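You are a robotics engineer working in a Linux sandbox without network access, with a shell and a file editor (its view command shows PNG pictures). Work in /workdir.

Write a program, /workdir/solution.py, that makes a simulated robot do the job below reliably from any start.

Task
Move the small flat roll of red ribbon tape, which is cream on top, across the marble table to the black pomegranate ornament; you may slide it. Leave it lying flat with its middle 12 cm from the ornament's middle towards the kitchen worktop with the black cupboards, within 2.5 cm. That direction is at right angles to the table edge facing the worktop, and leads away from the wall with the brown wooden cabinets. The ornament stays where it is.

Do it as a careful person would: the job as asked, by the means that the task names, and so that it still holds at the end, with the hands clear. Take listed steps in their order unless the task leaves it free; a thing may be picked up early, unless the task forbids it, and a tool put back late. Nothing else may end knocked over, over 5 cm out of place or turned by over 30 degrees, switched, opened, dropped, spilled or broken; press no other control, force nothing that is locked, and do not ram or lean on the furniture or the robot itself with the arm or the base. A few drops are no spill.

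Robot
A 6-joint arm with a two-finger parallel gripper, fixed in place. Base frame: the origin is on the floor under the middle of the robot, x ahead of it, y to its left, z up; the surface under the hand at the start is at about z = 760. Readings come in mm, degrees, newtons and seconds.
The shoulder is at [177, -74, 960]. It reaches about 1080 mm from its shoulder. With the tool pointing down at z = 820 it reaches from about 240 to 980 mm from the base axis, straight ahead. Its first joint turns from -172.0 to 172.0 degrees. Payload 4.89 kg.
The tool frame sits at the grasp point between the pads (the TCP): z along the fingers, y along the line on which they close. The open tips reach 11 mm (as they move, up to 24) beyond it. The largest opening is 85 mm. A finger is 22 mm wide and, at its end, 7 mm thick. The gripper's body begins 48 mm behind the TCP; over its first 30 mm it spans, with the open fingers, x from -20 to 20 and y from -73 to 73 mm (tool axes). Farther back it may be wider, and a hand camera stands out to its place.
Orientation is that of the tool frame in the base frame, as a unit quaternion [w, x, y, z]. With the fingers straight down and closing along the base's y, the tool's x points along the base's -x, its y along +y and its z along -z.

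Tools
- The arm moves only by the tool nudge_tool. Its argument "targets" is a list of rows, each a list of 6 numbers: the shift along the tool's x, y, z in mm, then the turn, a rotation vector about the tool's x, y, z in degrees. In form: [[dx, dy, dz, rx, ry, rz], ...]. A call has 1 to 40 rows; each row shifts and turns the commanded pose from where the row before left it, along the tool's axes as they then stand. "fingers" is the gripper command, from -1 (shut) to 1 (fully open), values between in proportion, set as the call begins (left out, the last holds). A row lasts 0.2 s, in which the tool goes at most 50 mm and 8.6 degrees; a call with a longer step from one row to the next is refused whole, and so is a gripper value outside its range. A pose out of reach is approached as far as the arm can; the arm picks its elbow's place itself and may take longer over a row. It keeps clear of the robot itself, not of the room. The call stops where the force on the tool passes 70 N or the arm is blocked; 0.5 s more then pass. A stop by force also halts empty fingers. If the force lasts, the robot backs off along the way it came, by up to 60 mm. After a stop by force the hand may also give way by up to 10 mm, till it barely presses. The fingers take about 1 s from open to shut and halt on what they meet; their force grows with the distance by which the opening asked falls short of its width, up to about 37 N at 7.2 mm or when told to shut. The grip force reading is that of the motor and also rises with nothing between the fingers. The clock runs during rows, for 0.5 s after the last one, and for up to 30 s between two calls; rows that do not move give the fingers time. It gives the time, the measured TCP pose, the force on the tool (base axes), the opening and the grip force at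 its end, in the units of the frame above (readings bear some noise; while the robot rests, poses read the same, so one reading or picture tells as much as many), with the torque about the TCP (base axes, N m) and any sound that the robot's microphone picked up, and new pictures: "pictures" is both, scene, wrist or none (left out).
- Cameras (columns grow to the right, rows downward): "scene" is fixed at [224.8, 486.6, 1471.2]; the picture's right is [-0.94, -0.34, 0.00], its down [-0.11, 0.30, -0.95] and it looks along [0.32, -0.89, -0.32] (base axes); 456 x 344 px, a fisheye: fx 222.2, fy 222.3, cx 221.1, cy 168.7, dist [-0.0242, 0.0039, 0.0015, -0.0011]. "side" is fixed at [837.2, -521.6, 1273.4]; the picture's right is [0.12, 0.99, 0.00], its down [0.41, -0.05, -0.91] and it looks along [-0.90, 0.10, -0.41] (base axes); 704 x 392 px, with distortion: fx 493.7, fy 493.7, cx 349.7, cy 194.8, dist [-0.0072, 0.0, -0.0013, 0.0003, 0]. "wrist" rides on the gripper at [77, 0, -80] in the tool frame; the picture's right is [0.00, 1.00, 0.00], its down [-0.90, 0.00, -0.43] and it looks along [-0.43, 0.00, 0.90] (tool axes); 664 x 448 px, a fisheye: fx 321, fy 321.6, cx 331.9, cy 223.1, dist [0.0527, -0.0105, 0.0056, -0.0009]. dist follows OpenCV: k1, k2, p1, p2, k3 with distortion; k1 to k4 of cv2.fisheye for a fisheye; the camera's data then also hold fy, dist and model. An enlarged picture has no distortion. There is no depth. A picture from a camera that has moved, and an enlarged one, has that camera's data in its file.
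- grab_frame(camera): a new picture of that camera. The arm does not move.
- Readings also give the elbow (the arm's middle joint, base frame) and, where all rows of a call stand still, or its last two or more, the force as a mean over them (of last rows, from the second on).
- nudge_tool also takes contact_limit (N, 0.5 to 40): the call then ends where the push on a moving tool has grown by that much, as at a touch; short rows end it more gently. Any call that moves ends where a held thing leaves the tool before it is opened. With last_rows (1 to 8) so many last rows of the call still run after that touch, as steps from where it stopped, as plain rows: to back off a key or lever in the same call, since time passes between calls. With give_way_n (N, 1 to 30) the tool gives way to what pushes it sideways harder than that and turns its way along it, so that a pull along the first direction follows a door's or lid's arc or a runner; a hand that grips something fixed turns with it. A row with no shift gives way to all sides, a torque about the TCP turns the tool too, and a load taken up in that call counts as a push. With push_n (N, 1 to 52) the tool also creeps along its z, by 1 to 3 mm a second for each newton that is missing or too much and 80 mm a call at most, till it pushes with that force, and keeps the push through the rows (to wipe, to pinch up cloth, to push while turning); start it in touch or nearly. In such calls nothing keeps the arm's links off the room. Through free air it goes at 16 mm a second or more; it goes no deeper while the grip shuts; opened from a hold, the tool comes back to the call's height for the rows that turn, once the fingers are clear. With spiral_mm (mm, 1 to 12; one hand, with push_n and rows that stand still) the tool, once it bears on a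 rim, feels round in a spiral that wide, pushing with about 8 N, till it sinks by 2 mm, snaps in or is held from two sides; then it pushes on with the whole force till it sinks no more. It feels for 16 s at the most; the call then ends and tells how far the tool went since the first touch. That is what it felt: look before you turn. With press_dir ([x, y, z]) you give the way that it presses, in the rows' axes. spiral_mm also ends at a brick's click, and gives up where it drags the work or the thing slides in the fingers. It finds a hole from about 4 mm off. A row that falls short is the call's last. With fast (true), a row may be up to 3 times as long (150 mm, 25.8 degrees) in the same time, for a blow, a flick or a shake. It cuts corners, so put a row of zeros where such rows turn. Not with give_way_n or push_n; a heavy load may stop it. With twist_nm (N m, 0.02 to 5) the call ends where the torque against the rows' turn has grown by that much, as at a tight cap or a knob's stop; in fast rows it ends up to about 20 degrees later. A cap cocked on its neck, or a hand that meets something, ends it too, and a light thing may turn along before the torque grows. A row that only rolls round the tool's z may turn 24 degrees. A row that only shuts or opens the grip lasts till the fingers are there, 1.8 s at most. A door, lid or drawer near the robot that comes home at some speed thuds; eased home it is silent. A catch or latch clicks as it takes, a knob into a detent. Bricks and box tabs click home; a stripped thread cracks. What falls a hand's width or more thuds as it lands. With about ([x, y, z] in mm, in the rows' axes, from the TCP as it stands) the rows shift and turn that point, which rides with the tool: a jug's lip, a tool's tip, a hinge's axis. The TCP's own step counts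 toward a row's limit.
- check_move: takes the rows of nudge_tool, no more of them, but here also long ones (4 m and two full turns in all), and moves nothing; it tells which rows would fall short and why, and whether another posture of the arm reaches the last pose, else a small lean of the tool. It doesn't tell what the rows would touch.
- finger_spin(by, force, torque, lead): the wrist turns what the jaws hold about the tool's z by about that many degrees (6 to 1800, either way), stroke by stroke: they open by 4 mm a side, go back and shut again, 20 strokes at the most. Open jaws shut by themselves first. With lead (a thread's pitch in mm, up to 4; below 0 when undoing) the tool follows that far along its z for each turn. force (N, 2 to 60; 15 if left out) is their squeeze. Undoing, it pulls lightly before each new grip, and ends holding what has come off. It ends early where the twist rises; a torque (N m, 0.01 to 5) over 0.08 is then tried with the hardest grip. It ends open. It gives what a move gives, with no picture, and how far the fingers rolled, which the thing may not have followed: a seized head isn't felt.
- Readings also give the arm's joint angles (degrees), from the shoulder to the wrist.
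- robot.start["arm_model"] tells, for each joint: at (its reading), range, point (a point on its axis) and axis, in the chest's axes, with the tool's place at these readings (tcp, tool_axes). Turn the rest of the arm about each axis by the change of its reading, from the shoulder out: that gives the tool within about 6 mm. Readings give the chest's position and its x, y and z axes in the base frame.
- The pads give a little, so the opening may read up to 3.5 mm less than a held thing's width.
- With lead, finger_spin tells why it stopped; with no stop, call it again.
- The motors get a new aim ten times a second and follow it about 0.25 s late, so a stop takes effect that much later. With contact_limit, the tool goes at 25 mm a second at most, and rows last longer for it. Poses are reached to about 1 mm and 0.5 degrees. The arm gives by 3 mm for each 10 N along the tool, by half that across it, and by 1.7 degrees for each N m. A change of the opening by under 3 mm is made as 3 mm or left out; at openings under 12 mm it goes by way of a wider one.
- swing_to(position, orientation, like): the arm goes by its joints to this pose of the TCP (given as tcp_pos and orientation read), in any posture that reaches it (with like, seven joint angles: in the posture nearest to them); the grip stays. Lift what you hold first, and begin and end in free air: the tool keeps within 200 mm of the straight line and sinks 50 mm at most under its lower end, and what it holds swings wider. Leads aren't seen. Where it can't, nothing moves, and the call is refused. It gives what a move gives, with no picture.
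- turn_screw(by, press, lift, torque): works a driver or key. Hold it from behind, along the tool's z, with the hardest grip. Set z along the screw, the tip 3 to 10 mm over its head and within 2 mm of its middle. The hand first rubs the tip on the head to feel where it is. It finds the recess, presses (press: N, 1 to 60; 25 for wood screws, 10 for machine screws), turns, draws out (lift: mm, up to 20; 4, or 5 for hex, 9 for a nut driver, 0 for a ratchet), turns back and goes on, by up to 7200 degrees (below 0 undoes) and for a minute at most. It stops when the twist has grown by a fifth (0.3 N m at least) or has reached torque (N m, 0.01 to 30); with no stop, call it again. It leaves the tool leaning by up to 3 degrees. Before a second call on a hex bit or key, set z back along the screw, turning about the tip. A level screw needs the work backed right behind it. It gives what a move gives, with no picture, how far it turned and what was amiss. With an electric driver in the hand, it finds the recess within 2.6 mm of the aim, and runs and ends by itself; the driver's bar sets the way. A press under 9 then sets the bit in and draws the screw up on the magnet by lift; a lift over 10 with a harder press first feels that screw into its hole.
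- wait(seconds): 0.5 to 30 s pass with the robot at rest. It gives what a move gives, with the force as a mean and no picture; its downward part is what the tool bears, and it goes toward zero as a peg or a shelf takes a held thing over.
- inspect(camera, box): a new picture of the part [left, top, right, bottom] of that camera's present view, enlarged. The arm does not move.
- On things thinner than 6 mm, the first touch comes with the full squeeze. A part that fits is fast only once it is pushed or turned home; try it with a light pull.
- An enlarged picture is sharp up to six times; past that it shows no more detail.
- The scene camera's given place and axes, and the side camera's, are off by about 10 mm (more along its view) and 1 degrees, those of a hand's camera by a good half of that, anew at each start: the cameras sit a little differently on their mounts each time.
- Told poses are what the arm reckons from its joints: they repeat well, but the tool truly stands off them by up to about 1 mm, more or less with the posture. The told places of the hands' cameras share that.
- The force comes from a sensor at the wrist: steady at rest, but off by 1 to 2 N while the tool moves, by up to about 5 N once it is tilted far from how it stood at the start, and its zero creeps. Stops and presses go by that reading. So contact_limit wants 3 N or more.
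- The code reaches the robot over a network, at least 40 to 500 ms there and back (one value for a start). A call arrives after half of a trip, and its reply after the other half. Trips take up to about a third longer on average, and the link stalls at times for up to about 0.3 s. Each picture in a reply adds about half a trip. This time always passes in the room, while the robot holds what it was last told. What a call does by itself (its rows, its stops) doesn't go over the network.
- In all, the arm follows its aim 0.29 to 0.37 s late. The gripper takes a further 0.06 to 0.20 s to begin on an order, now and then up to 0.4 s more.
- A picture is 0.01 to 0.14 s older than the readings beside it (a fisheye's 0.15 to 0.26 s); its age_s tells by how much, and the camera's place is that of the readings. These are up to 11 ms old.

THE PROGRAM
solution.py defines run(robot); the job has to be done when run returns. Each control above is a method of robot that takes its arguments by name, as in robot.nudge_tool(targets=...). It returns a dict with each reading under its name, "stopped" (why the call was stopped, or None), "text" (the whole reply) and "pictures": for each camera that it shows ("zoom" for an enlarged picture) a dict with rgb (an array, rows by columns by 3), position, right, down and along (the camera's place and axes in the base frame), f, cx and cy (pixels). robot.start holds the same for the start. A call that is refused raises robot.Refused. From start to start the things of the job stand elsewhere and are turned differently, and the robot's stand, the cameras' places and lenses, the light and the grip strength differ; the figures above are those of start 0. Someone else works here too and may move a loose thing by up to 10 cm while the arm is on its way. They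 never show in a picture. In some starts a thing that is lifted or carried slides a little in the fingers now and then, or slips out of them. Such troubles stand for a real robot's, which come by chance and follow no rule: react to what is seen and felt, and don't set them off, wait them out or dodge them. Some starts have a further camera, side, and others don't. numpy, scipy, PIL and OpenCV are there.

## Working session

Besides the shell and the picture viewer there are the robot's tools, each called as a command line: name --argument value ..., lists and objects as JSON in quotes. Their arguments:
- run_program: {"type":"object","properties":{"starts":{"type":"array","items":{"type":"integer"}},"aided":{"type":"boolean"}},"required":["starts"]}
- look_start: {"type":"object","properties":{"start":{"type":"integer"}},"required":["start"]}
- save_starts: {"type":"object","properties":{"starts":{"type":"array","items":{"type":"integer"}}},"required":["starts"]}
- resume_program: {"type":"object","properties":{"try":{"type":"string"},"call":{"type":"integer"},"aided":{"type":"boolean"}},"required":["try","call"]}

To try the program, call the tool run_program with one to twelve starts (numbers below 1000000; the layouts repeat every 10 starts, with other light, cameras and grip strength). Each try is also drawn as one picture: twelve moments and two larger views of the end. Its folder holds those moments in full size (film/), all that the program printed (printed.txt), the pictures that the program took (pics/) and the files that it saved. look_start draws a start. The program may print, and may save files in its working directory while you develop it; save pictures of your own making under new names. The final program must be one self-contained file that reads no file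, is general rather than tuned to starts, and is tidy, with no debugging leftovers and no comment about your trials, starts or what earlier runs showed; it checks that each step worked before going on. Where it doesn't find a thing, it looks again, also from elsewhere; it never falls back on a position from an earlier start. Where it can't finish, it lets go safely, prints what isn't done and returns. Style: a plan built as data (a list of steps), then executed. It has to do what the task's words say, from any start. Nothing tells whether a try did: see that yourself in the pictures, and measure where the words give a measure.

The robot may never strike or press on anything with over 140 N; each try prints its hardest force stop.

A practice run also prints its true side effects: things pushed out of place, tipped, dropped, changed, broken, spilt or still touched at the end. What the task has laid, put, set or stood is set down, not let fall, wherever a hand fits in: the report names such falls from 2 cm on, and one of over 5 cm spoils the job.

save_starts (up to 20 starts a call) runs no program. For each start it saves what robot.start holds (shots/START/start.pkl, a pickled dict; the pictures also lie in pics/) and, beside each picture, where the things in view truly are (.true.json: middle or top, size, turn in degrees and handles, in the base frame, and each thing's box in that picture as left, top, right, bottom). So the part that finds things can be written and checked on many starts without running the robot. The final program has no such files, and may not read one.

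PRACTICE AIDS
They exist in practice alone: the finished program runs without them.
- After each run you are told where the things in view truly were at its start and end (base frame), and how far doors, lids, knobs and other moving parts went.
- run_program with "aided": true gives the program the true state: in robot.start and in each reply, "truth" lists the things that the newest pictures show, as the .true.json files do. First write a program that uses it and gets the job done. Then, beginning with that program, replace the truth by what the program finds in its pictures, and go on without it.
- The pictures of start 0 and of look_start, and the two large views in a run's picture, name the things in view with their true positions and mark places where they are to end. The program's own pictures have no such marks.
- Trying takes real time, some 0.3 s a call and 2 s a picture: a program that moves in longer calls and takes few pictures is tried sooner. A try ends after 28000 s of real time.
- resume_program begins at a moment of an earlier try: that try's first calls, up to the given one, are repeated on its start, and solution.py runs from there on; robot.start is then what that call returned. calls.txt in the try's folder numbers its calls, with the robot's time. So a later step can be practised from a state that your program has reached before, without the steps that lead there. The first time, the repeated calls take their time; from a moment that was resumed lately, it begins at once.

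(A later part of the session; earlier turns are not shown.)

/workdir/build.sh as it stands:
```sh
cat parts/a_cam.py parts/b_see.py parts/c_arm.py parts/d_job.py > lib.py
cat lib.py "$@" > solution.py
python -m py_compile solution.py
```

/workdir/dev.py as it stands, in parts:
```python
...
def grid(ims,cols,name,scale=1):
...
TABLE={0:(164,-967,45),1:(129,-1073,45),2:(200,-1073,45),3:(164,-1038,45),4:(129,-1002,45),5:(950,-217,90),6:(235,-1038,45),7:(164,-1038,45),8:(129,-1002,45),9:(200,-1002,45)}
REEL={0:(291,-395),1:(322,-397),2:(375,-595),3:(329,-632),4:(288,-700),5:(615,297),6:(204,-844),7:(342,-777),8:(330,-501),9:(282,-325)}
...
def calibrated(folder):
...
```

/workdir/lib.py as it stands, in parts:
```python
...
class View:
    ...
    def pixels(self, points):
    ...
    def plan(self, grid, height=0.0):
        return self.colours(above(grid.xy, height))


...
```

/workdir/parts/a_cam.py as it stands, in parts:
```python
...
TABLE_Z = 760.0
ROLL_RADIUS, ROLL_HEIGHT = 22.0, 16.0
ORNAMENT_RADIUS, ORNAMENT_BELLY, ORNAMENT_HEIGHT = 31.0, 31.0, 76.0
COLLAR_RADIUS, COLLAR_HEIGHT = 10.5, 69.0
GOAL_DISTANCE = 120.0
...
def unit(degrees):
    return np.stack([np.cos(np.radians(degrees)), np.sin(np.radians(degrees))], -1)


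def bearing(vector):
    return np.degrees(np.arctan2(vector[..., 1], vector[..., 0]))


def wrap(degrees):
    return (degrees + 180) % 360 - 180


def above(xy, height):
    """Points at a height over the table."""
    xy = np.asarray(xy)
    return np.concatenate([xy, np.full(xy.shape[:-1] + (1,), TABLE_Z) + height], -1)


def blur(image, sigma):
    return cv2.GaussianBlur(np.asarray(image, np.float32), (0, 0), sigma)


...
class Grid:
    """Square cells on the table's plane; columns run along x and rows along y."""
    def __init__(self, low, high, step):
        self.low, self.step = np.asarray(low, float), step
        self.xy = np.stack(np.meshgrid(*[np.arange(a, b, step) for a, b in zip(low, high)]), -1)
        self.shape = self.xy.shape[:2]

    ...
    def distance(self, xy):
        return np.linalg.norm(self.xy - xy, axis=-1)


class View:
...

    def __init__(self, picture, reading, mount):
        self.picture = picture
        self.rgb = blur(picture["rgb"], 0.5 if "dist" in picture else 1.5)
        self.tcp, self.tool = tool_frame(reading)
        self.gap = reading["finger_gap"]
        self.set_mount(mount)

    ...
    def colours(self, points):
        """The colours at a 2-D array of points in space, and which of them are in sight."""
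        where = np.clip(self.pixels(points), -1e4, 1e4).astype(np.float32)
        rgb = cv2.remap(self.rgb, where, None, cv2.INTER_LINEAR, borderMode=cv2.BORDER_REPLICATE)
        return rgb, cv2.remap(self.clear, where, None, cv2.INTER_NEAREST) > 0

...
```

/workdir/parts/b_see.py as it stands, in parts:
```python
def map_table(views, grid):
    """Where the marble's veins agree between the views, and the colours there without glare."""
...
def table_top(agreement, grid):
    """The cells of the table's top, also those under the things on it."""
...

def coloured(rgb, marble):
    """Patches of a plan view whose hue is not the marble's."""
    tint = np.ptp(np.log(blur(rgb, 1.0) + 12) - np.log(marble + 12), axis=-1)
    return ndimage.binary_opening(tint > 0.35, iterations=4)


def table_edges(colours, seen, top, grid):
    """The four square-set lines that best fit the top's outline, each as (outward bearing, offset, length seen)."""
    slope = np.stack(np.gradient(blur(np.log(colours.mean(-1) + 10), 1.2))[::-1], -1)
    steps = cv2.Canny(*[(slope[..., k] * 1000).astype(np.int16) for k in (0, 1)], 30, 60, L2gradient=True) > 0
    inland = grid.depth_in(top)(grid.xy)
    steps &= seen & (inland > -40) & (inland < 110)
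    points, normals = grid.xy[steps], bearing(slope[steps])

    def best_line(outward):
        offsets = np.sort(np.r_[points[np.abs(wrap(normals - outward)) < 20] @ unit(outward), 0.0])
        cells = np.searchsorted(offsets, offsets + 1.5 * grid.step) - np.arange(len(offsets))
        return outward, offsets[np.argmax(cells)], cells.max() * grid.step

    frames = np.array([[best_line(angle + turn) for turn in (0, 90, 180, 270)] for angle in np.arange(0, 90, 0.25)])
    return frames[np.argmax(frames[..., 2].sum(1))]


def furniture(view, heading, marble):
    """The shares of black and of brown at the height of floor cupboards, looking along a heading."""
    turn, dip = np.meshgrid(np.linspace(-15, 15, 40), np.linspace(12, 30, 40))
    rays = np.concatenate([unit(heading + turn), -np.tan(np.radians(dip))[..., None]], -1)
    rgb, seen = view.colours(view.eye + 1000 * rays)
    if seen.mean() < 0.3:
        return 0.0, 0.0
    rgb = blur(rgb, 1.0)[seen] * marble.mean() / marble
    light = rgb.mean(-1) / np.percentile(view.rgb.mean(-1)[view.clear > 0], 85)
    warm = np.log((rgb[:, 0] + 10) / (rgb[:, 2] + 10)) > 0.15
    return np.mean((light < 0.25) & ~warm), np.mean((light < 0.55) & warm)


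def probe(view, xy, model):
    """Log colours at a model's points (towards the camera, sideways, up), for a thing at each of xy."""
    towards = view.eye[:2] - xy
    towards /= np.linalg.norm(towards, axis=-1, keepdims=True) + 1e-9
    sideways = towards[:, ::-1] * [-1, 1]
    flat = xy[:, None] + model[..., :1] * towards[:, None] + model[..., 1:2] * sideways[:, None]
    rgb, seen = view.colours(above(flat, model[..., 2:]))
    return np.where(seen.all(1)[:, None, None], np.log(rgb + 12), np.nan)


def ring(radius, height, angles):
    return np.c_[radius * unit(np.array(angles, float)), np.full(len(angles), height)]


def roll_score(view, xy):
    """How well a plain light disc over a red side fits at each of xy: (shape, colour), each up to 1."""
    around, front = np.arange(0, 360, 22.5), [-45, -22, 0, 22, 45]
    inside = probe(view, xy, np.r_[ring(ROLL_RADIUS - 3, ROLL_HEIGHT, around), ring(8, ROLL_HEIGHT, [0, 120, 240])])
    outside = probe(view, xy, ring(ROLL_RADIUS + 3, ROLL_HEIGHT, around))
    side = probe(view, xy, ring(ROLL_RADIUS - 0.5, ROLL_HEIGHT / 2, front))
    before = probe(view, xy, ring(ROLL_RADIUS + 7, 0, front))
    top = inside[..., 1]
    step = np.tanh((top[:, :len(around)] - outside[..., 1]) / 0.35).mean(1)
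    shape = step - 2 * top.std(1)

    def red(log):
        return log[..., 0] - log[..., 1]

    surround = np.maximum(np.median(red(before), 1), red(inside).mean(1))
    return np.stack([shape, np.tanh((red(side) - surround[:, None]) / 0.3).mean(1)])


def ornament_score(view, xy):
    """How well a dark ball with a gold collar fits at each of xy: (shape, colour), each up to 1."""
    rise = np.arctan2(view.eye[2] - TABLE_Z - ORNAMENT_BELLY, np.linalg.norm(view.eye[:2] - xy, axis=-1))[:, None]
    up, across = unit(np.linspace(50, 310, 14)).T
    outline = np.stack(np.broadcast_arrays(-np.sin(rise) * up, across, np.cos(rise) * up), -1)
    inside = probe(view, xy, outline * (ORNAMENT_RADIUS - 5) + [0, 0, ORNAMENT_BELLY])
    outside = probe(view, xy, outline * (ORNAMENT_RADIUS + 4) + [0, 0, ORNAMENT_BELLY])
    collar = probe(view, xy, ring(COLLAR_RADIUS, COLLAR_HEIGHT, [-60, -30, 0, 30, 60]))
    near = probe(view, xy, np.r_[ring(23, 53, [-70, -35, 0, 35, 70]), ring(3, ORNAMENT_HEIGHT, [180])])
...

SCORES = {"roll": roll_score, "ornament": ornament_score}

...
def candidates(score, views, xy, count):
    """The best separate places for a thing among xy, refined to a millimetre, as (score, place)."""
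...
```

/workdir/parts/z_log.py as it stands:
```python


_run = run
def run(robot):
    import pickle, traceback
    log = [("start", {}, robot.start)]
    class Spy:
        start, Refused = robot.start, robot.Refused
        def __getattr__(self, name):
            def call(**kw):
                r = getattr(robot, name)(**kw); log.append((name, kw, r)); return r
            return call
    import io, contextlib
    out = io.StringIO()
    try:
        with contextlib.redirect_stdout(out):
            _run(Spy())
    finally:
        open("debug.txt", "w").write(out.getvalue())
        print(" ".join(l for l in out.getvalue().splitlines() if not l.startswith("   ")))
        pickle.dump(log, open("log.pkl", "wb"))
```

```bash
cd /workdir; python - <<'E'
s=open('parts/b_see.py').read()
i=s.index('def probe('); j=s.index('SCORES =')
s=s[:i]+'''def probe(view, xy, model):
    """Log colours at a model's points (towards the camera, sideways, up), for a thing at each of xy."""
    towards = unit(bearing(view.eye[:2] - xy))[:, None]
    flat = xy[:, None] + model[..., :1] * towards + model[..., 1:2] * towards[..., ::-1] * [-1, 1]
    rgb, seen = view.colours(above(flat, model[..., 2:]))
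    return np.where(seen.all(1)[:, None, None], np.log(rgb + 12), np.nan)


def ring(radius, height, angles):
    return np.c_[radius * unit(np.array(angles, float)), np.full(len(angles), height)]


def redness(log):
    return log[..., 0] - log[..., 1]


def goldness(log):
    return log[..., 1] - log[..., 2] - 3 * np.maximum(np.abs(redness(log) - 0.22) - 0.2, 0)


def roll_score(view, xy):
    """How well a plain light disc over a red side fits at each of xy: (shape, colour), each up to 1."""
    around, front = np.arange(0, 360, 22.5), [-45, -22, 0, 22, 45]
    top = probe(view, xy, np.r_[ring(ROLL_RADIUS - 3, ROLL_HEIGHT, around), ring(8, ROLL_HEIGHT, [0, 120, 240])])
    beside = probe(view, xy, ring(ROLL_RADIUS + 3, ROLL_HEIGHT, around))
    side = probe(view, xy, ring(ROLL_RADIUS - 0.5, ROLL_HEIGHT / 2, front))
    before = probe(view, xy, ring(ROLL_RADIUS + 7, 0, front))
    shape = np.tanh((top[:, :len(around), 1] - beside[..., 1]) / 0.25).mean(1)
    shape -= 2 * top[..., 1].std(1) + 3 * np.maximum(np.abs(redness(top).mean(1)) - 0.1, 0)
    colour = np.tanh((redness(side) - np.maximum(np.median(redness(before), 1), 0)[:, None]) / 0.3).mean(1)
    from_above = np.linalg.norm(view.eye[:2] - xy, axis=-1) < 0.3 * (view.eye[2] - TABLE_Z)
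    return np.stack([shape, np.where(from_above, 0.35 * shape ** 2, colour)])


def ornament_score(view, xy):
    """How well a black ball with a gold collar fits at each of xy: (shape, colour), each up to 1."""
    rise = np.arctan2(view.eye[2] - TABLE_Z - ORNAMENT_BELLY, np.linalg.norm(view.eye[:2] - xy, axis=-1))[:, None]
    up, across = unit(np.linspace(50, 310, 14)).T
    outline = np.stack(np.broadcast_arrays(-np.sin(rise) * up, across, np.cos(rise) * up), -1)
    body = probe(view, xy, outline * (ORNAMENT_RADIUS - 5) + [0, 0, ORNAMENT_BELLY])
    beside = probe(view, xy, outline * (ORNAMENT_RADIUS + 4) + [0, 0, ORNAMENT_BELLY])
    collar = probe(view, xy, ring(COLLAR_RADIUS, COLLAR_HEIGHT, [-60, -30, 0, 30, 60]))
    shoulder = probe(view, xy, ring(23, 53, [-70, -35, 0, 35, 70]))
    cap = probe(view, xy, ring(7, ORNAMENT_HEIGHT, [140, 180, 220]))
    tint = np.median(body, 1) - np.median(body, 1)[:, 2:]
    shape = np.tanh((beside - body).mean(-1) / 0.3).mean(1) - 3 * np.maximum(tint.max(1) - 0.12, 0)
    plain = np.maximum(np.median(goldness(shoulder), 1), np.median(goldness(cap), 1)).clip(-0.1)
    return np.stack([shape, np.tanh((goldness(collar) - plain[:, None]) / 0.25).mean(1)])


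'''+s[j:]
s=s.replace('''def furniture(view, heading, marble):''','def furniture(view, heading):').replace("blur(rgb, 1.0)[seen] * marble.mean() / marble","blur(rgb, 1.0)[seen]")
s=s.replace('''def coloured(rgb, marble):
    """Patches of a plan view whose hue is not the marble's."""
    tint = np.ptp(np.log(blur(rgb, 1.0) + 12) - np.log(marble + 12), axis=-1)
''','''def coloured(rgb):
    """Patches of a plan view whose hue is not the marble's."""
    tint = np.ptp(np.log(blur(rgb, 1.0) + 12), axis=-1)
''')
s=s.replace('''        offsets = np.sort(np.r_[points[np.abs(wrap(normals - outward)) < 20] @ unit(outward), 0.0])
''','''        farthest = np.max(outline @ unit(outward))
        offsets = points[np.abs(wrap(normals - outward)) < 20] @ unit(outward)
        offsets = np.sort(np.r_[offsets[offsets > farthest - 150], farthest])
''').replace('''    points, normals = grid.xy[steps], bearing(slope[steps])
''','''    points, normals, outline = grid.xy[steps], bearing(slope[steps]), grid.xy[top & (inland < 2 * grid.step)]
''')
open('parts/b_see.py','w').write(s)
s=open('parts/a_cam.py').read()
s=s.replace('''    def __init__(self, picture, reading, mount):
        self.picture = picture
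''','''    def __init__(self, picture, reading, mount, cast=1.0):
        self.picture, self.cast = picture, cast
''').replace('''        return rgb, cv2.remap(self.clear''','''        return rgb / self.cast, cv2.remap(self.clear''').replace("COLLAR_HEIGHT = 10.5, 69.0","COLLAR_HEIGHT = 10.5, 71.0").replace("31.0, 31.0, 76.0","31.0, 33.0, 76.0")
open('parts/a_cam.py','w').write(s)
E
sh build.sh parts/z_log.py
cat >> dev.py <<'E'
ORN={0:(98,-776),1:(52,-850),2:(-16,-1058),3:(-32,-894),4:(-22,-987),5:(900,-547),6:(83,-861),7:(14,-864),8:(82,-750),9:(210,-960)}
E
cat > t4.py <<'E'
from dev import *
from lib import *
import sys
from multiprocessing import Pool
def one(f):
    cv2.setNumThreads(1)
    V,g,s=calibrated(f); W=[v for v in V if v.kind=='wrist']; Z=[v for v in V if v.kind=='zoom']
    ag,col,seen=map_table(W[:11],g); top=table_top(ag,g); m=np.median(col[top],0)
    for v in V: v.cast=m/m.mean()
    area=(ndimage.distance_transform_edt(~top)*g.step<150)&(g.distance([60,0])<1200); xy=g.xy[::2,::2][area[::2,::2]]
    o=f[5:]+' '
    for name,T in (('roll',REEL),('ornament',ORN)):
        C=candidates(SCORES[name],W[:11],xy,3)
        tr=[c for c in C if np.linalg.norm(c[1]-T[s%10])<15]; fa=[c for c in C if np.linalg.norm(c[1]-T[s%10])>=15]
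        o+=f"| {name} {tr[0][0] if tr else 0:.2f}/{fa[0][0]:.2f} "
        tz,fz,er=[],[0],[]
        for z in Z:
            p=z.picture; d=z.axes@[(332-p['cx'])/p['f'],(332-p['cy'])/p['f'],1]; c=(z.eye+d*(790-z.eye[2])/d[2])[:2]
            truth=np.array(T[s%10],float)
            for t in z.truth or []:
                if t['name']=='ribbon reel' and name=='roll': truth=np.array(t['centre'][:2])
            for sc,pl in candidates(SCORES[name],[z],Grid(c-130,c+130,3.).xy.reshape(-1,2),2):
                if np.linalg.norm(pl-truth)<25:
                    if np.linalg.norm(c-truth)<20: tz.append(sc); er.append((pl-truth)@unit(bearing(truth-z.eye[:2])))
                else: fz.append(sc)
        if Z: o+=f"zoom {min(tz,default=0):.2f}/{max(fz):.2f} err {np.mean(er) if er else 0:.1f} "
    return o
if __name__=='__main__':
    F=[f for a in sys.argv[1:] for f in sorted(glob.glob(f'runs/{a}_start*'))]
    with Pool(2) as P:
        for o in P.imap(one,F): print(o)
E
python t4.py 004 007
```

```text
004_start0 | roll 0.48/0.34 | ornament 0.74/0.38 
004_start1 | roll 0.63/0.35 | ornament 0.71/0.31 
004_start11 | roll 0.50/0.36 | ornament 0.73/0.25 
004_start14 | roll 0.69/0.37 | ornament 0.73/0.36 
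004_start2 | roll 0.68/0.35 | ornament 0.61/0.37 
004_start3 | roll 0.63/0.34 | ornament 0.82/0.35 
004_start4 | roll 0.65/0.37 | ornament 0.76/0.37 
004_start5 | roll 0.80/0.29 | ornament 0.69/0.37 
004_start6 | roll 0.74/0.33 | ornament 0.79/0.44 
004_start7 | roll 0.77/0.37 | ornament 0.82/0.45 
004_start8 | roll 0.69/0.40 | ornament 0.83/0.38 
004_start9 | roll 0.70/0.35 | ornament 0.62/0.45 
007_start0 | roll 0.61/0.34 zoom 0.89/0.15 err 1.4 | ornament 0.74/0.43 zoom 0.85/0.54 err 1.0 
007_start1 | roll 0.63/0.35 zoom 0.95/0.07 err 1.1 | ornament 0.72/0.27 zoom 0.91/0.44 err 4.2 
007_start12 | roll 0.69/0.41 zoom 0.91/0.10 err 0.7 | ornament 0.74/0.31 zoom 0.90/0.33 err 0.2 
007_start14 | roll 0.67/0.38 zoom 0.84/0.10 err -0.9 | ornament 0.74/0.34 zoom 0.83/0.26 err 0.5 
007_start19 | roll 0.63/0.35 zoom 0.91/0.00 err 0.8 | ornament 0.67/0.39 zoom 0.85/0.68 err 0.8 
007_start3 | roll 0.61/0.35 | ornament 0.76/0.36 
007_start4 | roll 0.62/0.38 zoom 0.89/0.00 err 0.8 | ornament 0.71/0.49 zoom 0.84/0.25 err 2.8 
007_start5 | roll 0.83/0.30 zoom 0.86/0.34 err 1.1 | ornament 0.63/0.52 zoom 0.00/0.62 err 0.0 
007_start6 | roll 0.77/0.35 zoom 0.88/0.04 err 1.4 | ornament 0.80/0.45 zoom 0.87/0.39 err 1.8 
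007_start7 | roll 0.74/0.37 zoom 0.85/0.13 err 2.6 | ornament 0.80/0.32 zoom 0.83/0.41 err 4.1 
007_start8 | roll 0.88/0.35 zoom 0.90/0.37 err -0.1 | ornament 0.68/0.19 zoom 0.92/0.45 err -0.1 
007_start9 | roll 0.77/0.35 zoom 0.95/0.21 err 1.3 | ornament 0.63/0.40 zoom 0.86/0.71 err 1.0 
```

```bash
cd /workdir; cat > t5.py <<'E'
from dev import *
from lib import *
import sys
R=[];T=[]
for f in [f for a in sys.argv[1:] for f in sorted(glob.glob(f'runs/{a}_start*'))]:
    V,g,s=calibrated(f); W=[v for v in V if v.kind=='wrist']; Z=[v for v in V if v.kind=='zoom']
    c=np.array(TABLE[s%10][:2])+unit(TABLE[s%10][2])*300+unit(TABLE[s%10][2]+90)*300; gg=Grid(c-130,c+130,4.)
    m=np.median(np.concatenate([a[b] for a,b in [w.plan(gg) for w in W[:11]]]),0)
    for z in Z:
        z.cast=m/m.mean()
        p=z.picture; d=z.axes@[(332-p['cx'])/p['f'],(332-p['cy'])/p['f'],1]; c=(z.eye+d*(790-z.eye[2])/d[2])[:2]
        for sc,pl in candidates(ornament_score,[z],Grid(c-130,c+130,3.).xy.reshape(-1,2),2):
            px=z.pixels(above(pl,33)); h=int(60*p['f']/np.linalg.norm(above(pl,33)-z.eye))
            im=cv2.resize(cv2.getRectSubPix(z.rgb,(2*h,2*h),tuple(map(float,px))),(200,200))*1.3
            cu=ornament_score(z,pl[None])[:,0]
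            cv2.putText(im,f'{s} '+' '.join(f'{x:.2f}' for x in cu),(3,14),0,0.5,(255,255,0),1)
            (T if np.linalg.norm(pl-ORN[s%10])<25 else R).append((sc,im,np.linalg.norm(c-ORN[s%10])))
R.sort(key=lambda a:-a[0]); T=[t for t in T if t[2]<20]; T.sort(key=lambda a:a[0])
print(np.round([r[0] for r in R[:16]],2),np.round([r[0] for r in T[:8]],2))
grid([r[1] for r in R[:16]+T[:8]],8,'a.png')
E
python t5.py 007
```

```text
[0.65 0.65 0.64 0.63 0.62 0.61 0.61 0.61 0.59 0.58 0.55 0.55 0.51 0.5
 0.48 0.46] [0.81 0.82 0.82 0.82 0.83 0.84 0.85 0.85]
```

View /workdir/pics/a.png

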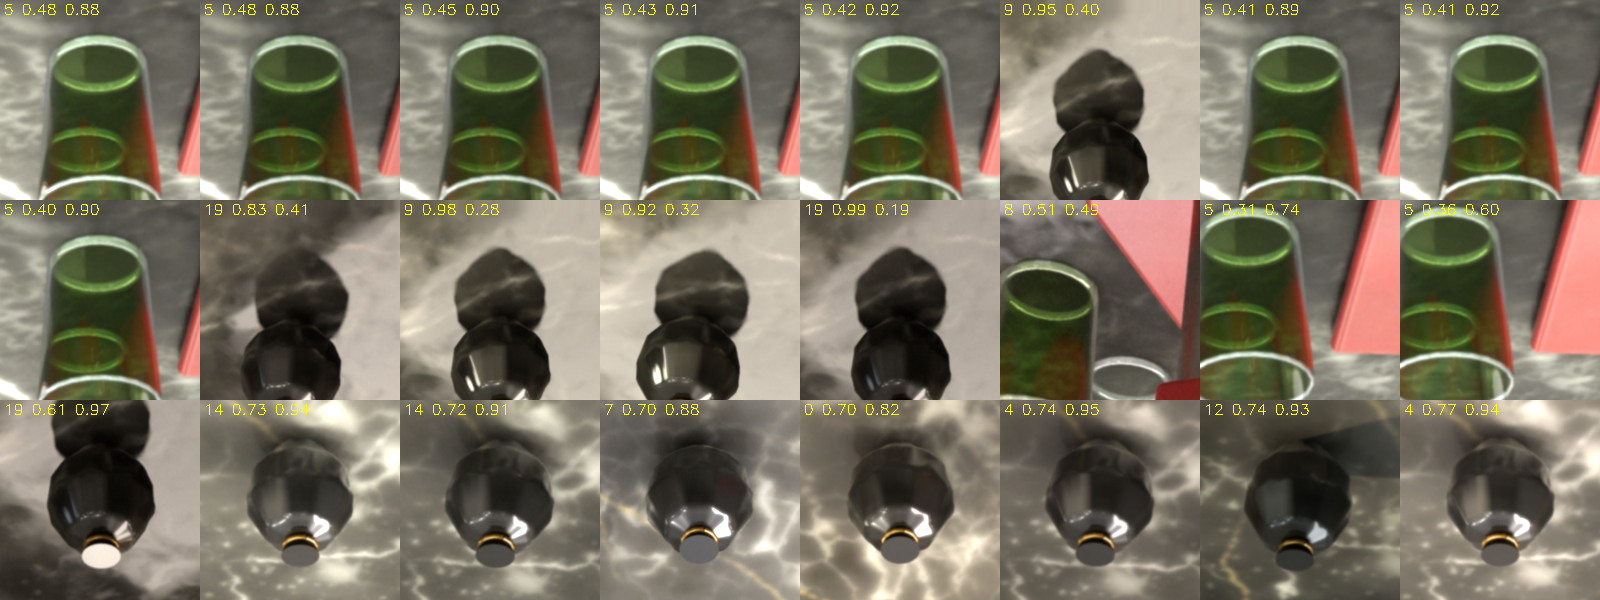

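```bash
cd /workdir && cat build.sh && cat parts/a_cam.py && cat parts/b_see.py
```

```text
cat parts/a_cam.py parts/b_see.py parts/c_arm.py parts/d_job.py > lib.py
cat lib.py "$@" > solution.py
python -m py_compile solution.py
import itertools

import cv2
import numpy as np
from scipy import ndimage, optimize, sparse
from scipy.spatial.transform import Rotation

TABLE_Z = 760.0
ROLL_RADIUS, ROLL_HEIGHT = 22.0, 16.0
ORNAMENT_RADIUS, ORNAMENT_BELLY, ORNAMENT_HEIGHT = 31.0, 33.0, 76.0
COLLAR_RADIUS, COLLAR_HEIGHT = 10.5, 71.0
GOAL_DISTANCE = 120.0
LONG_EDGE = 400.0
LIKELY, SURE = 0.3, 0.55
WIDEST_GAP, OPEN_GAP, GRIP_GAP = 85.0, 70.0, 38.0
TIP_ROOM, CARRY_LIFT, CLEAR_HEIGHT = 2.5, 6.0, 160.0
LEANS = (0, 10, 18, 25, 32)
MAST, MAST_ROOM = np.array([-83.0, -160.0]), 115.0
MOST_ROWS, MOST_SETBACKS = 40, 8
STILL = [0.0] * 6


def unit(degrees):
    return np.stack([np.cos(np.radians(degrees)), np.sin(np.radians(degrees))], -1)


def bearing(vector):
    return np.degrees(np.arctan2(vector[..., 1], vector[..., 0]))


def wrap(degrees):
    return (degrees + 180) % 360 - 180


def above(xy, height):
    """Points at a height over the table."""
    xy = np.asarray(xy)
    return np.concatenate([xy, np.full(xy.shape[:-1] + (1,), TABLE_Z) + height], -1)


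def blur(image, sigma):
    return cv2.GaussianBlur(np.asarray(image, np.float32), (0, 0), sigma)


def tool_frame(reading):
    w, x, y, z = reading["orientation"]
    return np.array(reading["tcp_pos"], float), Rotation.from_quat([x, y, z, w]).as_matrix()


class Grid:
    """Square cells on the table's plane; columns run along x and rows along y."""

    def __init__(self, low, high, step):
        self.low, self.step = np.asarray(low, float), step
        self.xy = np.stack(np.meshgrid(*[np.arange(a, b, step) for a, b in zip(low, high)]), -1)
        self.shape = self.xy.shape[:2]

    def depth_in(self, mask):
        """A function that tells how deep places lie inside the mask (below 0: outside it)."""
        depth = self.step * (ndimage.distance_transform_edt(mask) - ndimage.distance_transform_edt(~mask))

        def depth_at(xy):
            cells = np.moveaxis((xy - self.low) / self.step, -1, 0)[::-1]
            return ndimage.map_coordinates(depth, cells, order=1, mode="nearest")

        return depth_at

    def distance(self, xy):
        return np.linalg.norm(self.xy - xy, axis=-1)


class View:
    """A picture of the hand's camera, with the means to lay it onto the table's plane."""

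    def __init__(self, picture, reading, mount, cast=1.0):
        self.picture, self.cast = picture, cast
        self.rgb = blur(picture["rgb"], 0.5 if "dist" in picture else 1.5)
        self.tcp, self.tool = tool_frame(reading)
        self.gap = reading["finger_gap"]
        self.set_mount(mount)

    def pose(self, mount):
        """The camera's place and axes, given its mount's error (shift and turn in the tool's axes)."""
        told = np.stack([self.picture[name] for name in ("right", "down", "along")], 1)
        turn = Rotation.from_rotvec(self.tool @ mount[3:], degrees=True).as_matrix()
        return np.asarray(self.picture["position"]) + self.tool @ mount[:3], turn @ told

    def set_mount(self, mount):
        self.eye, self.axes = self.pose(mount)
        self.clear = self.clear_pixels(margin=4.0 if np.any(mount) else 12.0)

    def pixels(self, points):
        local = (points - self.eye) @ self.axes
        side = np.hypot(local[..., 0], local[..., 1]) + 1e-9
        if self.picture.get("model") == "fisheye":
            angle = np.minimum(np.arctan2(side, local[..., 2]), 1.45)
            radius = angle * np.polyval([*self.picture["dist"][::-1], 1.0], angle ** 2)
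        else:
            radius = side / np.maximum(local[..., 2], 1e-3)
            k = self.picture.get("dist", np.zeros(5))
            radius = radius * np.polyval([k[4], k[1], k[0], 1.0], np.minimum(radius, 1.5) ** 2)
        focal = [self.picture["f"], self.picture.get("fy", self.picture["f"])]
        return local[..., :2] * (radius / side)[..., None] * focal + [self.picture["cx"], self.picture["cy"]]

    def clear_pixels(self, margin):
        """The pixels that show neither the gripper nor the lens's dark corners."""
        rows, columns = self.rgb.shape[:2]
        clear = np.ones((rows, columns), np.uint8)
        if self.picture.get("model") == "fisheye":
            v, u = np.ogrid[:rows, :columns]
            clear[np.hypot(u - self.picture["cx"], v - self.picture["cy"]) > 1.07 * self.picture["f"]] = 0
        half, tip = self.gap / 2, tip_reach(self.gap)
        boxes = [((-20, 20), (-73, 73), (-75, -68))]
        for side in (-1, 1):
            boxes.append(((-11, 11), sorted((side * half, side * (half + 9))), (tip - 40, tip)))
            boxes.append(((-15, 15), sorted((side * (half - 5), side * (half + 32))), (-48, tip - 38)))
            boxes.append(((-20, 20), sorted((side * half * 0.6, side * 73)), (-52, tip - 48)))
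        for box in boxes:
            corners = np.array(list(itertools.product(*[(a - margin, b + margin) for a, b in box])))
            outline = np.clip(self.pixels(self.tcp + corners @ self.tool.T), -1e4, 1e4)
            cv2.fillConvexPoly(clear, cv2.convexHull(outline.astype(np.int32)), 0)
        return clear

    def colours(self, points):
        """The colours at a 2-D array of points in space, and which of them are in sight."""
        where = np.clip(self.pixels(points), -1e4, 1e4).astype(np.float32)
        rgb = cv2.remap(self.rgb, where, None, cv2.INTER_LINEAR, borderMode=cv2.BORDER_REPLICATE)
        return rgb / self.cast, cv2.remap(self.clear, where, None, cv2.INTER_NEAREST) > 0

    def plan(self, grid, height=0.0):
        return self.colours(above(grid.xy, height))


def tip_reach(gap):
    """How far the finger tips reach beyond the TCP; they swing out on an arc as the jaws shut."""
    return 11.0 + 13.0 * (1 - (np.clip(gap, 0, 85) / 85) ** 2.5)


def veins(rgb):
    grey = np.log(rgb.mean(-1) + 10)
    return blur(grey, 1.0) - blur(grey, 4.0)


def match_veins(views, grid):
    """Pairs of places (view, xy, other view, xy) that show the same bit of marble."""
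    half, search = 15, 13
    reach = half + search
    plans = []
    for view in views:
        rgb, seen = view.plan(grid)
        near = grid.distance(view.eye[:2]) < 1.6 * (view.eye[2] - TABLE_Z)
        plans.append((veins(rgb), (ndimage.minimum_filter(seen, 2 * half + 1) > 0) & near))
    matches = []
    for row in range(reach, grid.shape[0] - reach, 24):
        for column in range(reach, grid.shape[1] - reach, 24):
            showing = [i for i, (_, usable) in enumerate(plans) if usable[row, column]]
            for i, j in itertools.combinations(showing, 2):
                patch = plans[i][0][row - half:row + half + 1, column - half:column + half + 1]
                field = plans[j][0][row - reach:row + reach + 1, column - reach:column + reach + 1]
                score = cv2.matchTemplate(field, patch, cv2.TM_CCOEFF_NORMED)
                _, best, _, peak = cv2.minMaxLoc(score)
                if best > 0.75 and 0 < min(peak) and max(peak) < 2 * search:
                    shift = np.array(ndimage.center_of_mass(np.maximum(score - 0.85 * best, 0))[::-1])
                    here = grid.xy[row, column]
                    matches.append((i, here, j, here + (shift - search) * grid.step))
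    return matches


def calibrate(views, grid):
    """The error of the camera's mount that makes the marble's veins agree between the views."""
    matches = match_veins(views, grid)
    if not matches:
        return np.zeros(6), np.zeros((0, 2))
    index = np.array([(i, j) for i, _, j, _ in matches])
    rays = np.array([[(above(xy, 0) - views[k].eye) @ views[k].axes for k, xy in ((i, a), (j, b))]
                     for i, a, j, b in matches])

    def misfit(mount):
        eyes, axes = (np.array(part) for part in zip(*[view.pose(mount) for view in views]))
        eye, ray = eyes[index], np.einsum("nkij,nkj->nki", axes[index], rays)
        foot = eye[..., :2] + ray[..., :2] * (TABLE_Z - eye[..., 2:]) / ray[..., 2:]
        return foot[:, 0] - foot[:, 1]

    mount, usual = np.zeros(6), np.array([6, 6, 8, 0.6, 0.6, 0.6])
    for scale in (6.0, 1.5):
        mount = optimize.least_squares(lambda m: np.r_[misfit(m).ravel(), m / usual], mount,
                                       loss="cauchy", f_scale=scale).x
    agreed = np.linalg.norm(misfit(mount), axis=1) < 3
    print("   calib", len(matches), agreed.sum(), mount.round(1))
    return mount, np.unique(np.array([xy for _, xy, _, _ in matches])[agreed], axis=0)


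def map_table(views, grid):
    """Where the marble's veins agree between the views, and the colours there without glare."""
    plans = []
    for view in views:
        rgb, seen = view.plan(grid)
        slant = ((grid.xy - view.eye[:2]) / (view.eye[2] - TABLE_Z)).astype(np.float32)
        pattern = veins(rgb)
        plans.append((rgb, seen & (np.linalg.norm(slant, axis=-1) < 2.4), slant, pattern, blur(pattern ** 2, 3)))
    best = np.zeros((len(views),) + grid.shape, np.float32)
    for i, j in itertools.combinations(range(len(views)), 2):
        (_, seen_a, slant_a, a, power_a), (_, seen_b, slant_b, b, power_b) = plans[i], plans[j]
        usable = seen_a & seen_b & (np.linalg.norm(slant_a - slant_b, axis=-1) > 0.25)
        best[[i, j]] = np.maximum(best[[i, j]], usable * blur(a * b, 3) / np.sqrt(power_a * power_b + 1e-10))
    agreement = np.sort(best, 0)[-3]
    rgb, seen = np.array([plan[0] for plan in plans]), np.array([plan[1] for plan in plans])
    by_brightness = np.argsort(np.where(seen, rgb.sum(-1), np.inf), 0)
    dim_view = np.take_along_axis(by_brightness, seen.sum(0, keepdims=True) // 4, 0)
    return agreement, np.take_along_axis(rgb, dim_view[..., None], 0)[0], seen.sum(0) >= 3


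def table_top(agreement, grid):
    """The cells of the table's top, also those under the things on it."""
    labels, count = ndimage.label(ndimage.binary_opening(blur(agreement, 12 / grid.step) > 0.72, iterations=8))
    top = np.zeros(grid.shape, np.uint8)
    if count:
        largest = labels == np.argmax(np.bincount(labels.ravel())[1:]) + 1
        cv2.fillConvexPoly(top, cv2.convexHull(cv2.findNonZero(largest.astype(np.uint8))), 1)
    return top > 0


def coloured(rgb):
    """Patches of a plan view whose hue is not the marble's."""
    tint = np.ptp(np.log(blur(rgb, 1.0) + 12), axis=-1)
    return ndimage.binary_opening(tint > 0.35, iterations=4)


def table_edges(colours, seen, top, grid):
    """The four square-set lines that best fit the top's outline, each as (outward bearing, offset, length seen)."""
    slope = np.stack(np.gradient(blur(np.log(colours.mean(-1) + 10), 1.2))[::-1], -1)
    steps = cv2.Canny(*[(slope[..., k] * 1000).astype(np.int16) for k in (0, 1)], 30, 60, L2gradient=True) > 0
    inland = grid.depth_in(top)(grid.xy)
    steps &= seen & (inland > -40) & (inland < 110)
    points, normals, outline = grid.xy[steps], bearing(slope[steps]), grid.xy[top & (inland < 2 * grid.step)]

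    def best_line(outward):
        farthest = np.max(outline @ unit(outward))
        offsets = points[np.abs(wrap(normals - outward)) < 20] @ unit(outward)
        offsets = np.sort(np.r_[offsets[offsets > farthest - 150], farthest])
        cells = np.searchsorted(offsets, offsets + 1.5 * grid.step) - np.arange(len(offsets))
        return outward, offsets[np.argmax(cells)], cells.max() * grid.step

    frames = np.array([[best_line(angle + turn) for turn in (0, 90, 180, 270)] for angle in np.arange(0, 90, 0.25)])
    return frames[np.argmax(frames[..., 2].sum(1))]


def furniture(view, heading):
    """The shares of black and of brown at the height of floor cupboards, looking along a heading."""
    turn, dip = np.meshgrid(np.linspace(-15, 15, 40), np.linspace(12, 30, 40))
    rays = np.concatenate([unit(heading + turn), -np.tan(np.radians(dip))[..., None]], -1)
    rgb, seen = view.colours(view.eye + 1000 * rays)
    if seen.mean() < 0.3:
        return 0.0, 0.0
    rgb = blur(rgb, 1.0)[seen]
    light = rgb.mean(-1) / np.percentile(view.rgb.mean(-1)[view.clear > 0], 85)
    warm = np.log((rgb[:, 0] + 10) / (rgb[:, 2] + 10)) > 0.15
    return np.mean((light < 0.25) & ~warm), np.mean((light < 0.55) & warm)


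def probe(view, xy, model):
    """Log colours at a model's points (towards the camera, sideways, up), for a thing at each of xy."""
    towards = unit(bearing(view.eye[:2] - xy))[:, None]
    flat = xy[:, None] + model[..., :1] * towards + model[..., 1:2] * towards[..., ::-1] * [-1, 1]
    rgb, seen = view.colours(above(flat, model[..., 2:]))
    return np.where(seen.all(1)[:, None, None], np.log(rgb + 12), np.nan)


def ring(radius, height, angles):
    return np.c_[radius * unit(np.array(angles, float)), np.full(len(angles), height)]


def redness(log):
    return log[..., 0] - log[..., 1]


def goldness(log):
    return log[..., 1] - log[..., 2] - 3 * np.maximum(np.abs(redness(log) - 0.22) - 0.2, 0)


def roll_score(view, xy):
    """How well a plain light disc over a red side fits at each of xy: (shape, colour), each up to 1."""
    around, front = np.arange(0, 360, 22.5), [-45, -22, 0, 22, 45]
    top = probe(view, xy, np.r_[ring(ROLL_RADIUS - 3, ROLL_HEIGHT, around), ring(8, ROLL_HEIGHT, [0, 120, 240])])
    beside = probe(view, xy, ring(ROLL_RADIUS + 3, ROLL_HEIGHT, around))
    side = probe(view, xy, ring(ROLL_RADIUS - 0.5, ROLL_HEIGHT / 2, front))
    before = probe(view, xy, ring(ROLL_RADIUS + 7, 0, front))
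    shape = np.tanh((top[:, :len(around), 1] - beside[..., 1]) / 0.25).mean(1)
    shape -= 2 * top[..., 1].std(1) + 3 * np.maximum(np.abs(redness(top).mean(1)) - 0.1, 0)
    colour = np.tanh((redness(side) - np.maximum(np.median(redness(before), 1), 0)[:, None]) / 0.3).mean(1)
    from_above = np.linalg.norm(view.eye[:2] - xy, axis=-1) < 0.3 * (view.eye[2] - TABLE_Z)
    return np.stack([shape, np.where(from_above, 0.35 * shape ** 2, colour)])


def ornament_score(view, xy):
    """How well a black ball with a gold collar fits at each of xy: (shape, colour), each up to 1."""
    rise = np.arctan2(view.eye[2] - TABLE_Z - ORNAMENT_BELLY, np.linalg.norm(view.eye[:2] - xy, axis=-1))[:, None]
    up, across = unit(np.linspace(50, 310, 14)).T
    outline = np.stack(np.broadcast_arrays(-np.sin(rise) * up, across, np.cos(rise) * up), -1)
    body = probe(view, xy, outline * (ORNAMENT_RADIUS - 5) + [0, 0, ORNAMENT_BELLY])
    beside = probe(view, xy, outline * (ORNAMENT_RADIUS + 4) + [0, 0, ORNAMENT_BELLY])
    collar = probe(view, xy, ring(COLLAR_RADIUS, COLLAR_HEIGHT, [-60, -30, 0, 30, 60]))
    shoulder = probe(view, xy, ring(23, 53, [-70, -35, 0, 35, 70]))
    cap = probe(view, xy, ring(7, ORNAMENT_HEIGHT, [140, 180, 220]))
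    tint = np.median(body, 1) - np.median(body, 1)[:, 2:]
    shape = np.tanh((beside - body).mean(-1) / 0.3).mean(1) - 3 * np.maximum(tint.max(1) - 0.12, 0)
    plain = np.maximum(np.median(goldness(shoulder), 1), np.median(goldness(cap), 1)).clip(-0.1)
    return np.stack([shape, np.tanh((goldness(collar) - plain[:, None]) / 0.25).mean(1)])


SCORES = {"roll": roll_score, "ornament": ornament_score}


def fit(score, views, xy):
    """A thing's score at each of xy, over those of the views that show the place."""
    chunks = np.array_split(xy, len(xy) // 20000 + 1)
    cues = np.array([np.concatenate([score(view, chunk) for chunk in chunks], 1) for view in views])
    shown = np.isfinite(cues).all(1, keepdims=True)
    mean = np.where(shown, cues, 0).sum(0) / np.maximum(shown.sum(0), min(len(views), 3))
    return np.sqrt(np.maximum(mean, 0).prod(0))


def candidates(score, views, xy, count):
    """The best separate places for a thing among xy, refined to a millimetre, as (score, place)."""
    scores, found = fit(score, views, xy), []
    for _ in range(count):
        rough = xy[np.argmax(scores)]
        scores[np.linalg.norm(xy - rough, axis=1) < 35] = -1
        fine = Grid(rough - 6, rough + 6.5, 1.0).xy.reshape(-1, 2)
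        fine_scores = fit(score, views, fine)
        weights = np.maximum(fine_scores - 0.9 * fine_scores.max(), 0) + 1e-9
        found.append((fine_scores.max(), np.average(fine, 0, weights)))
    return sorted(found, key=lambda item: -item[0])
```

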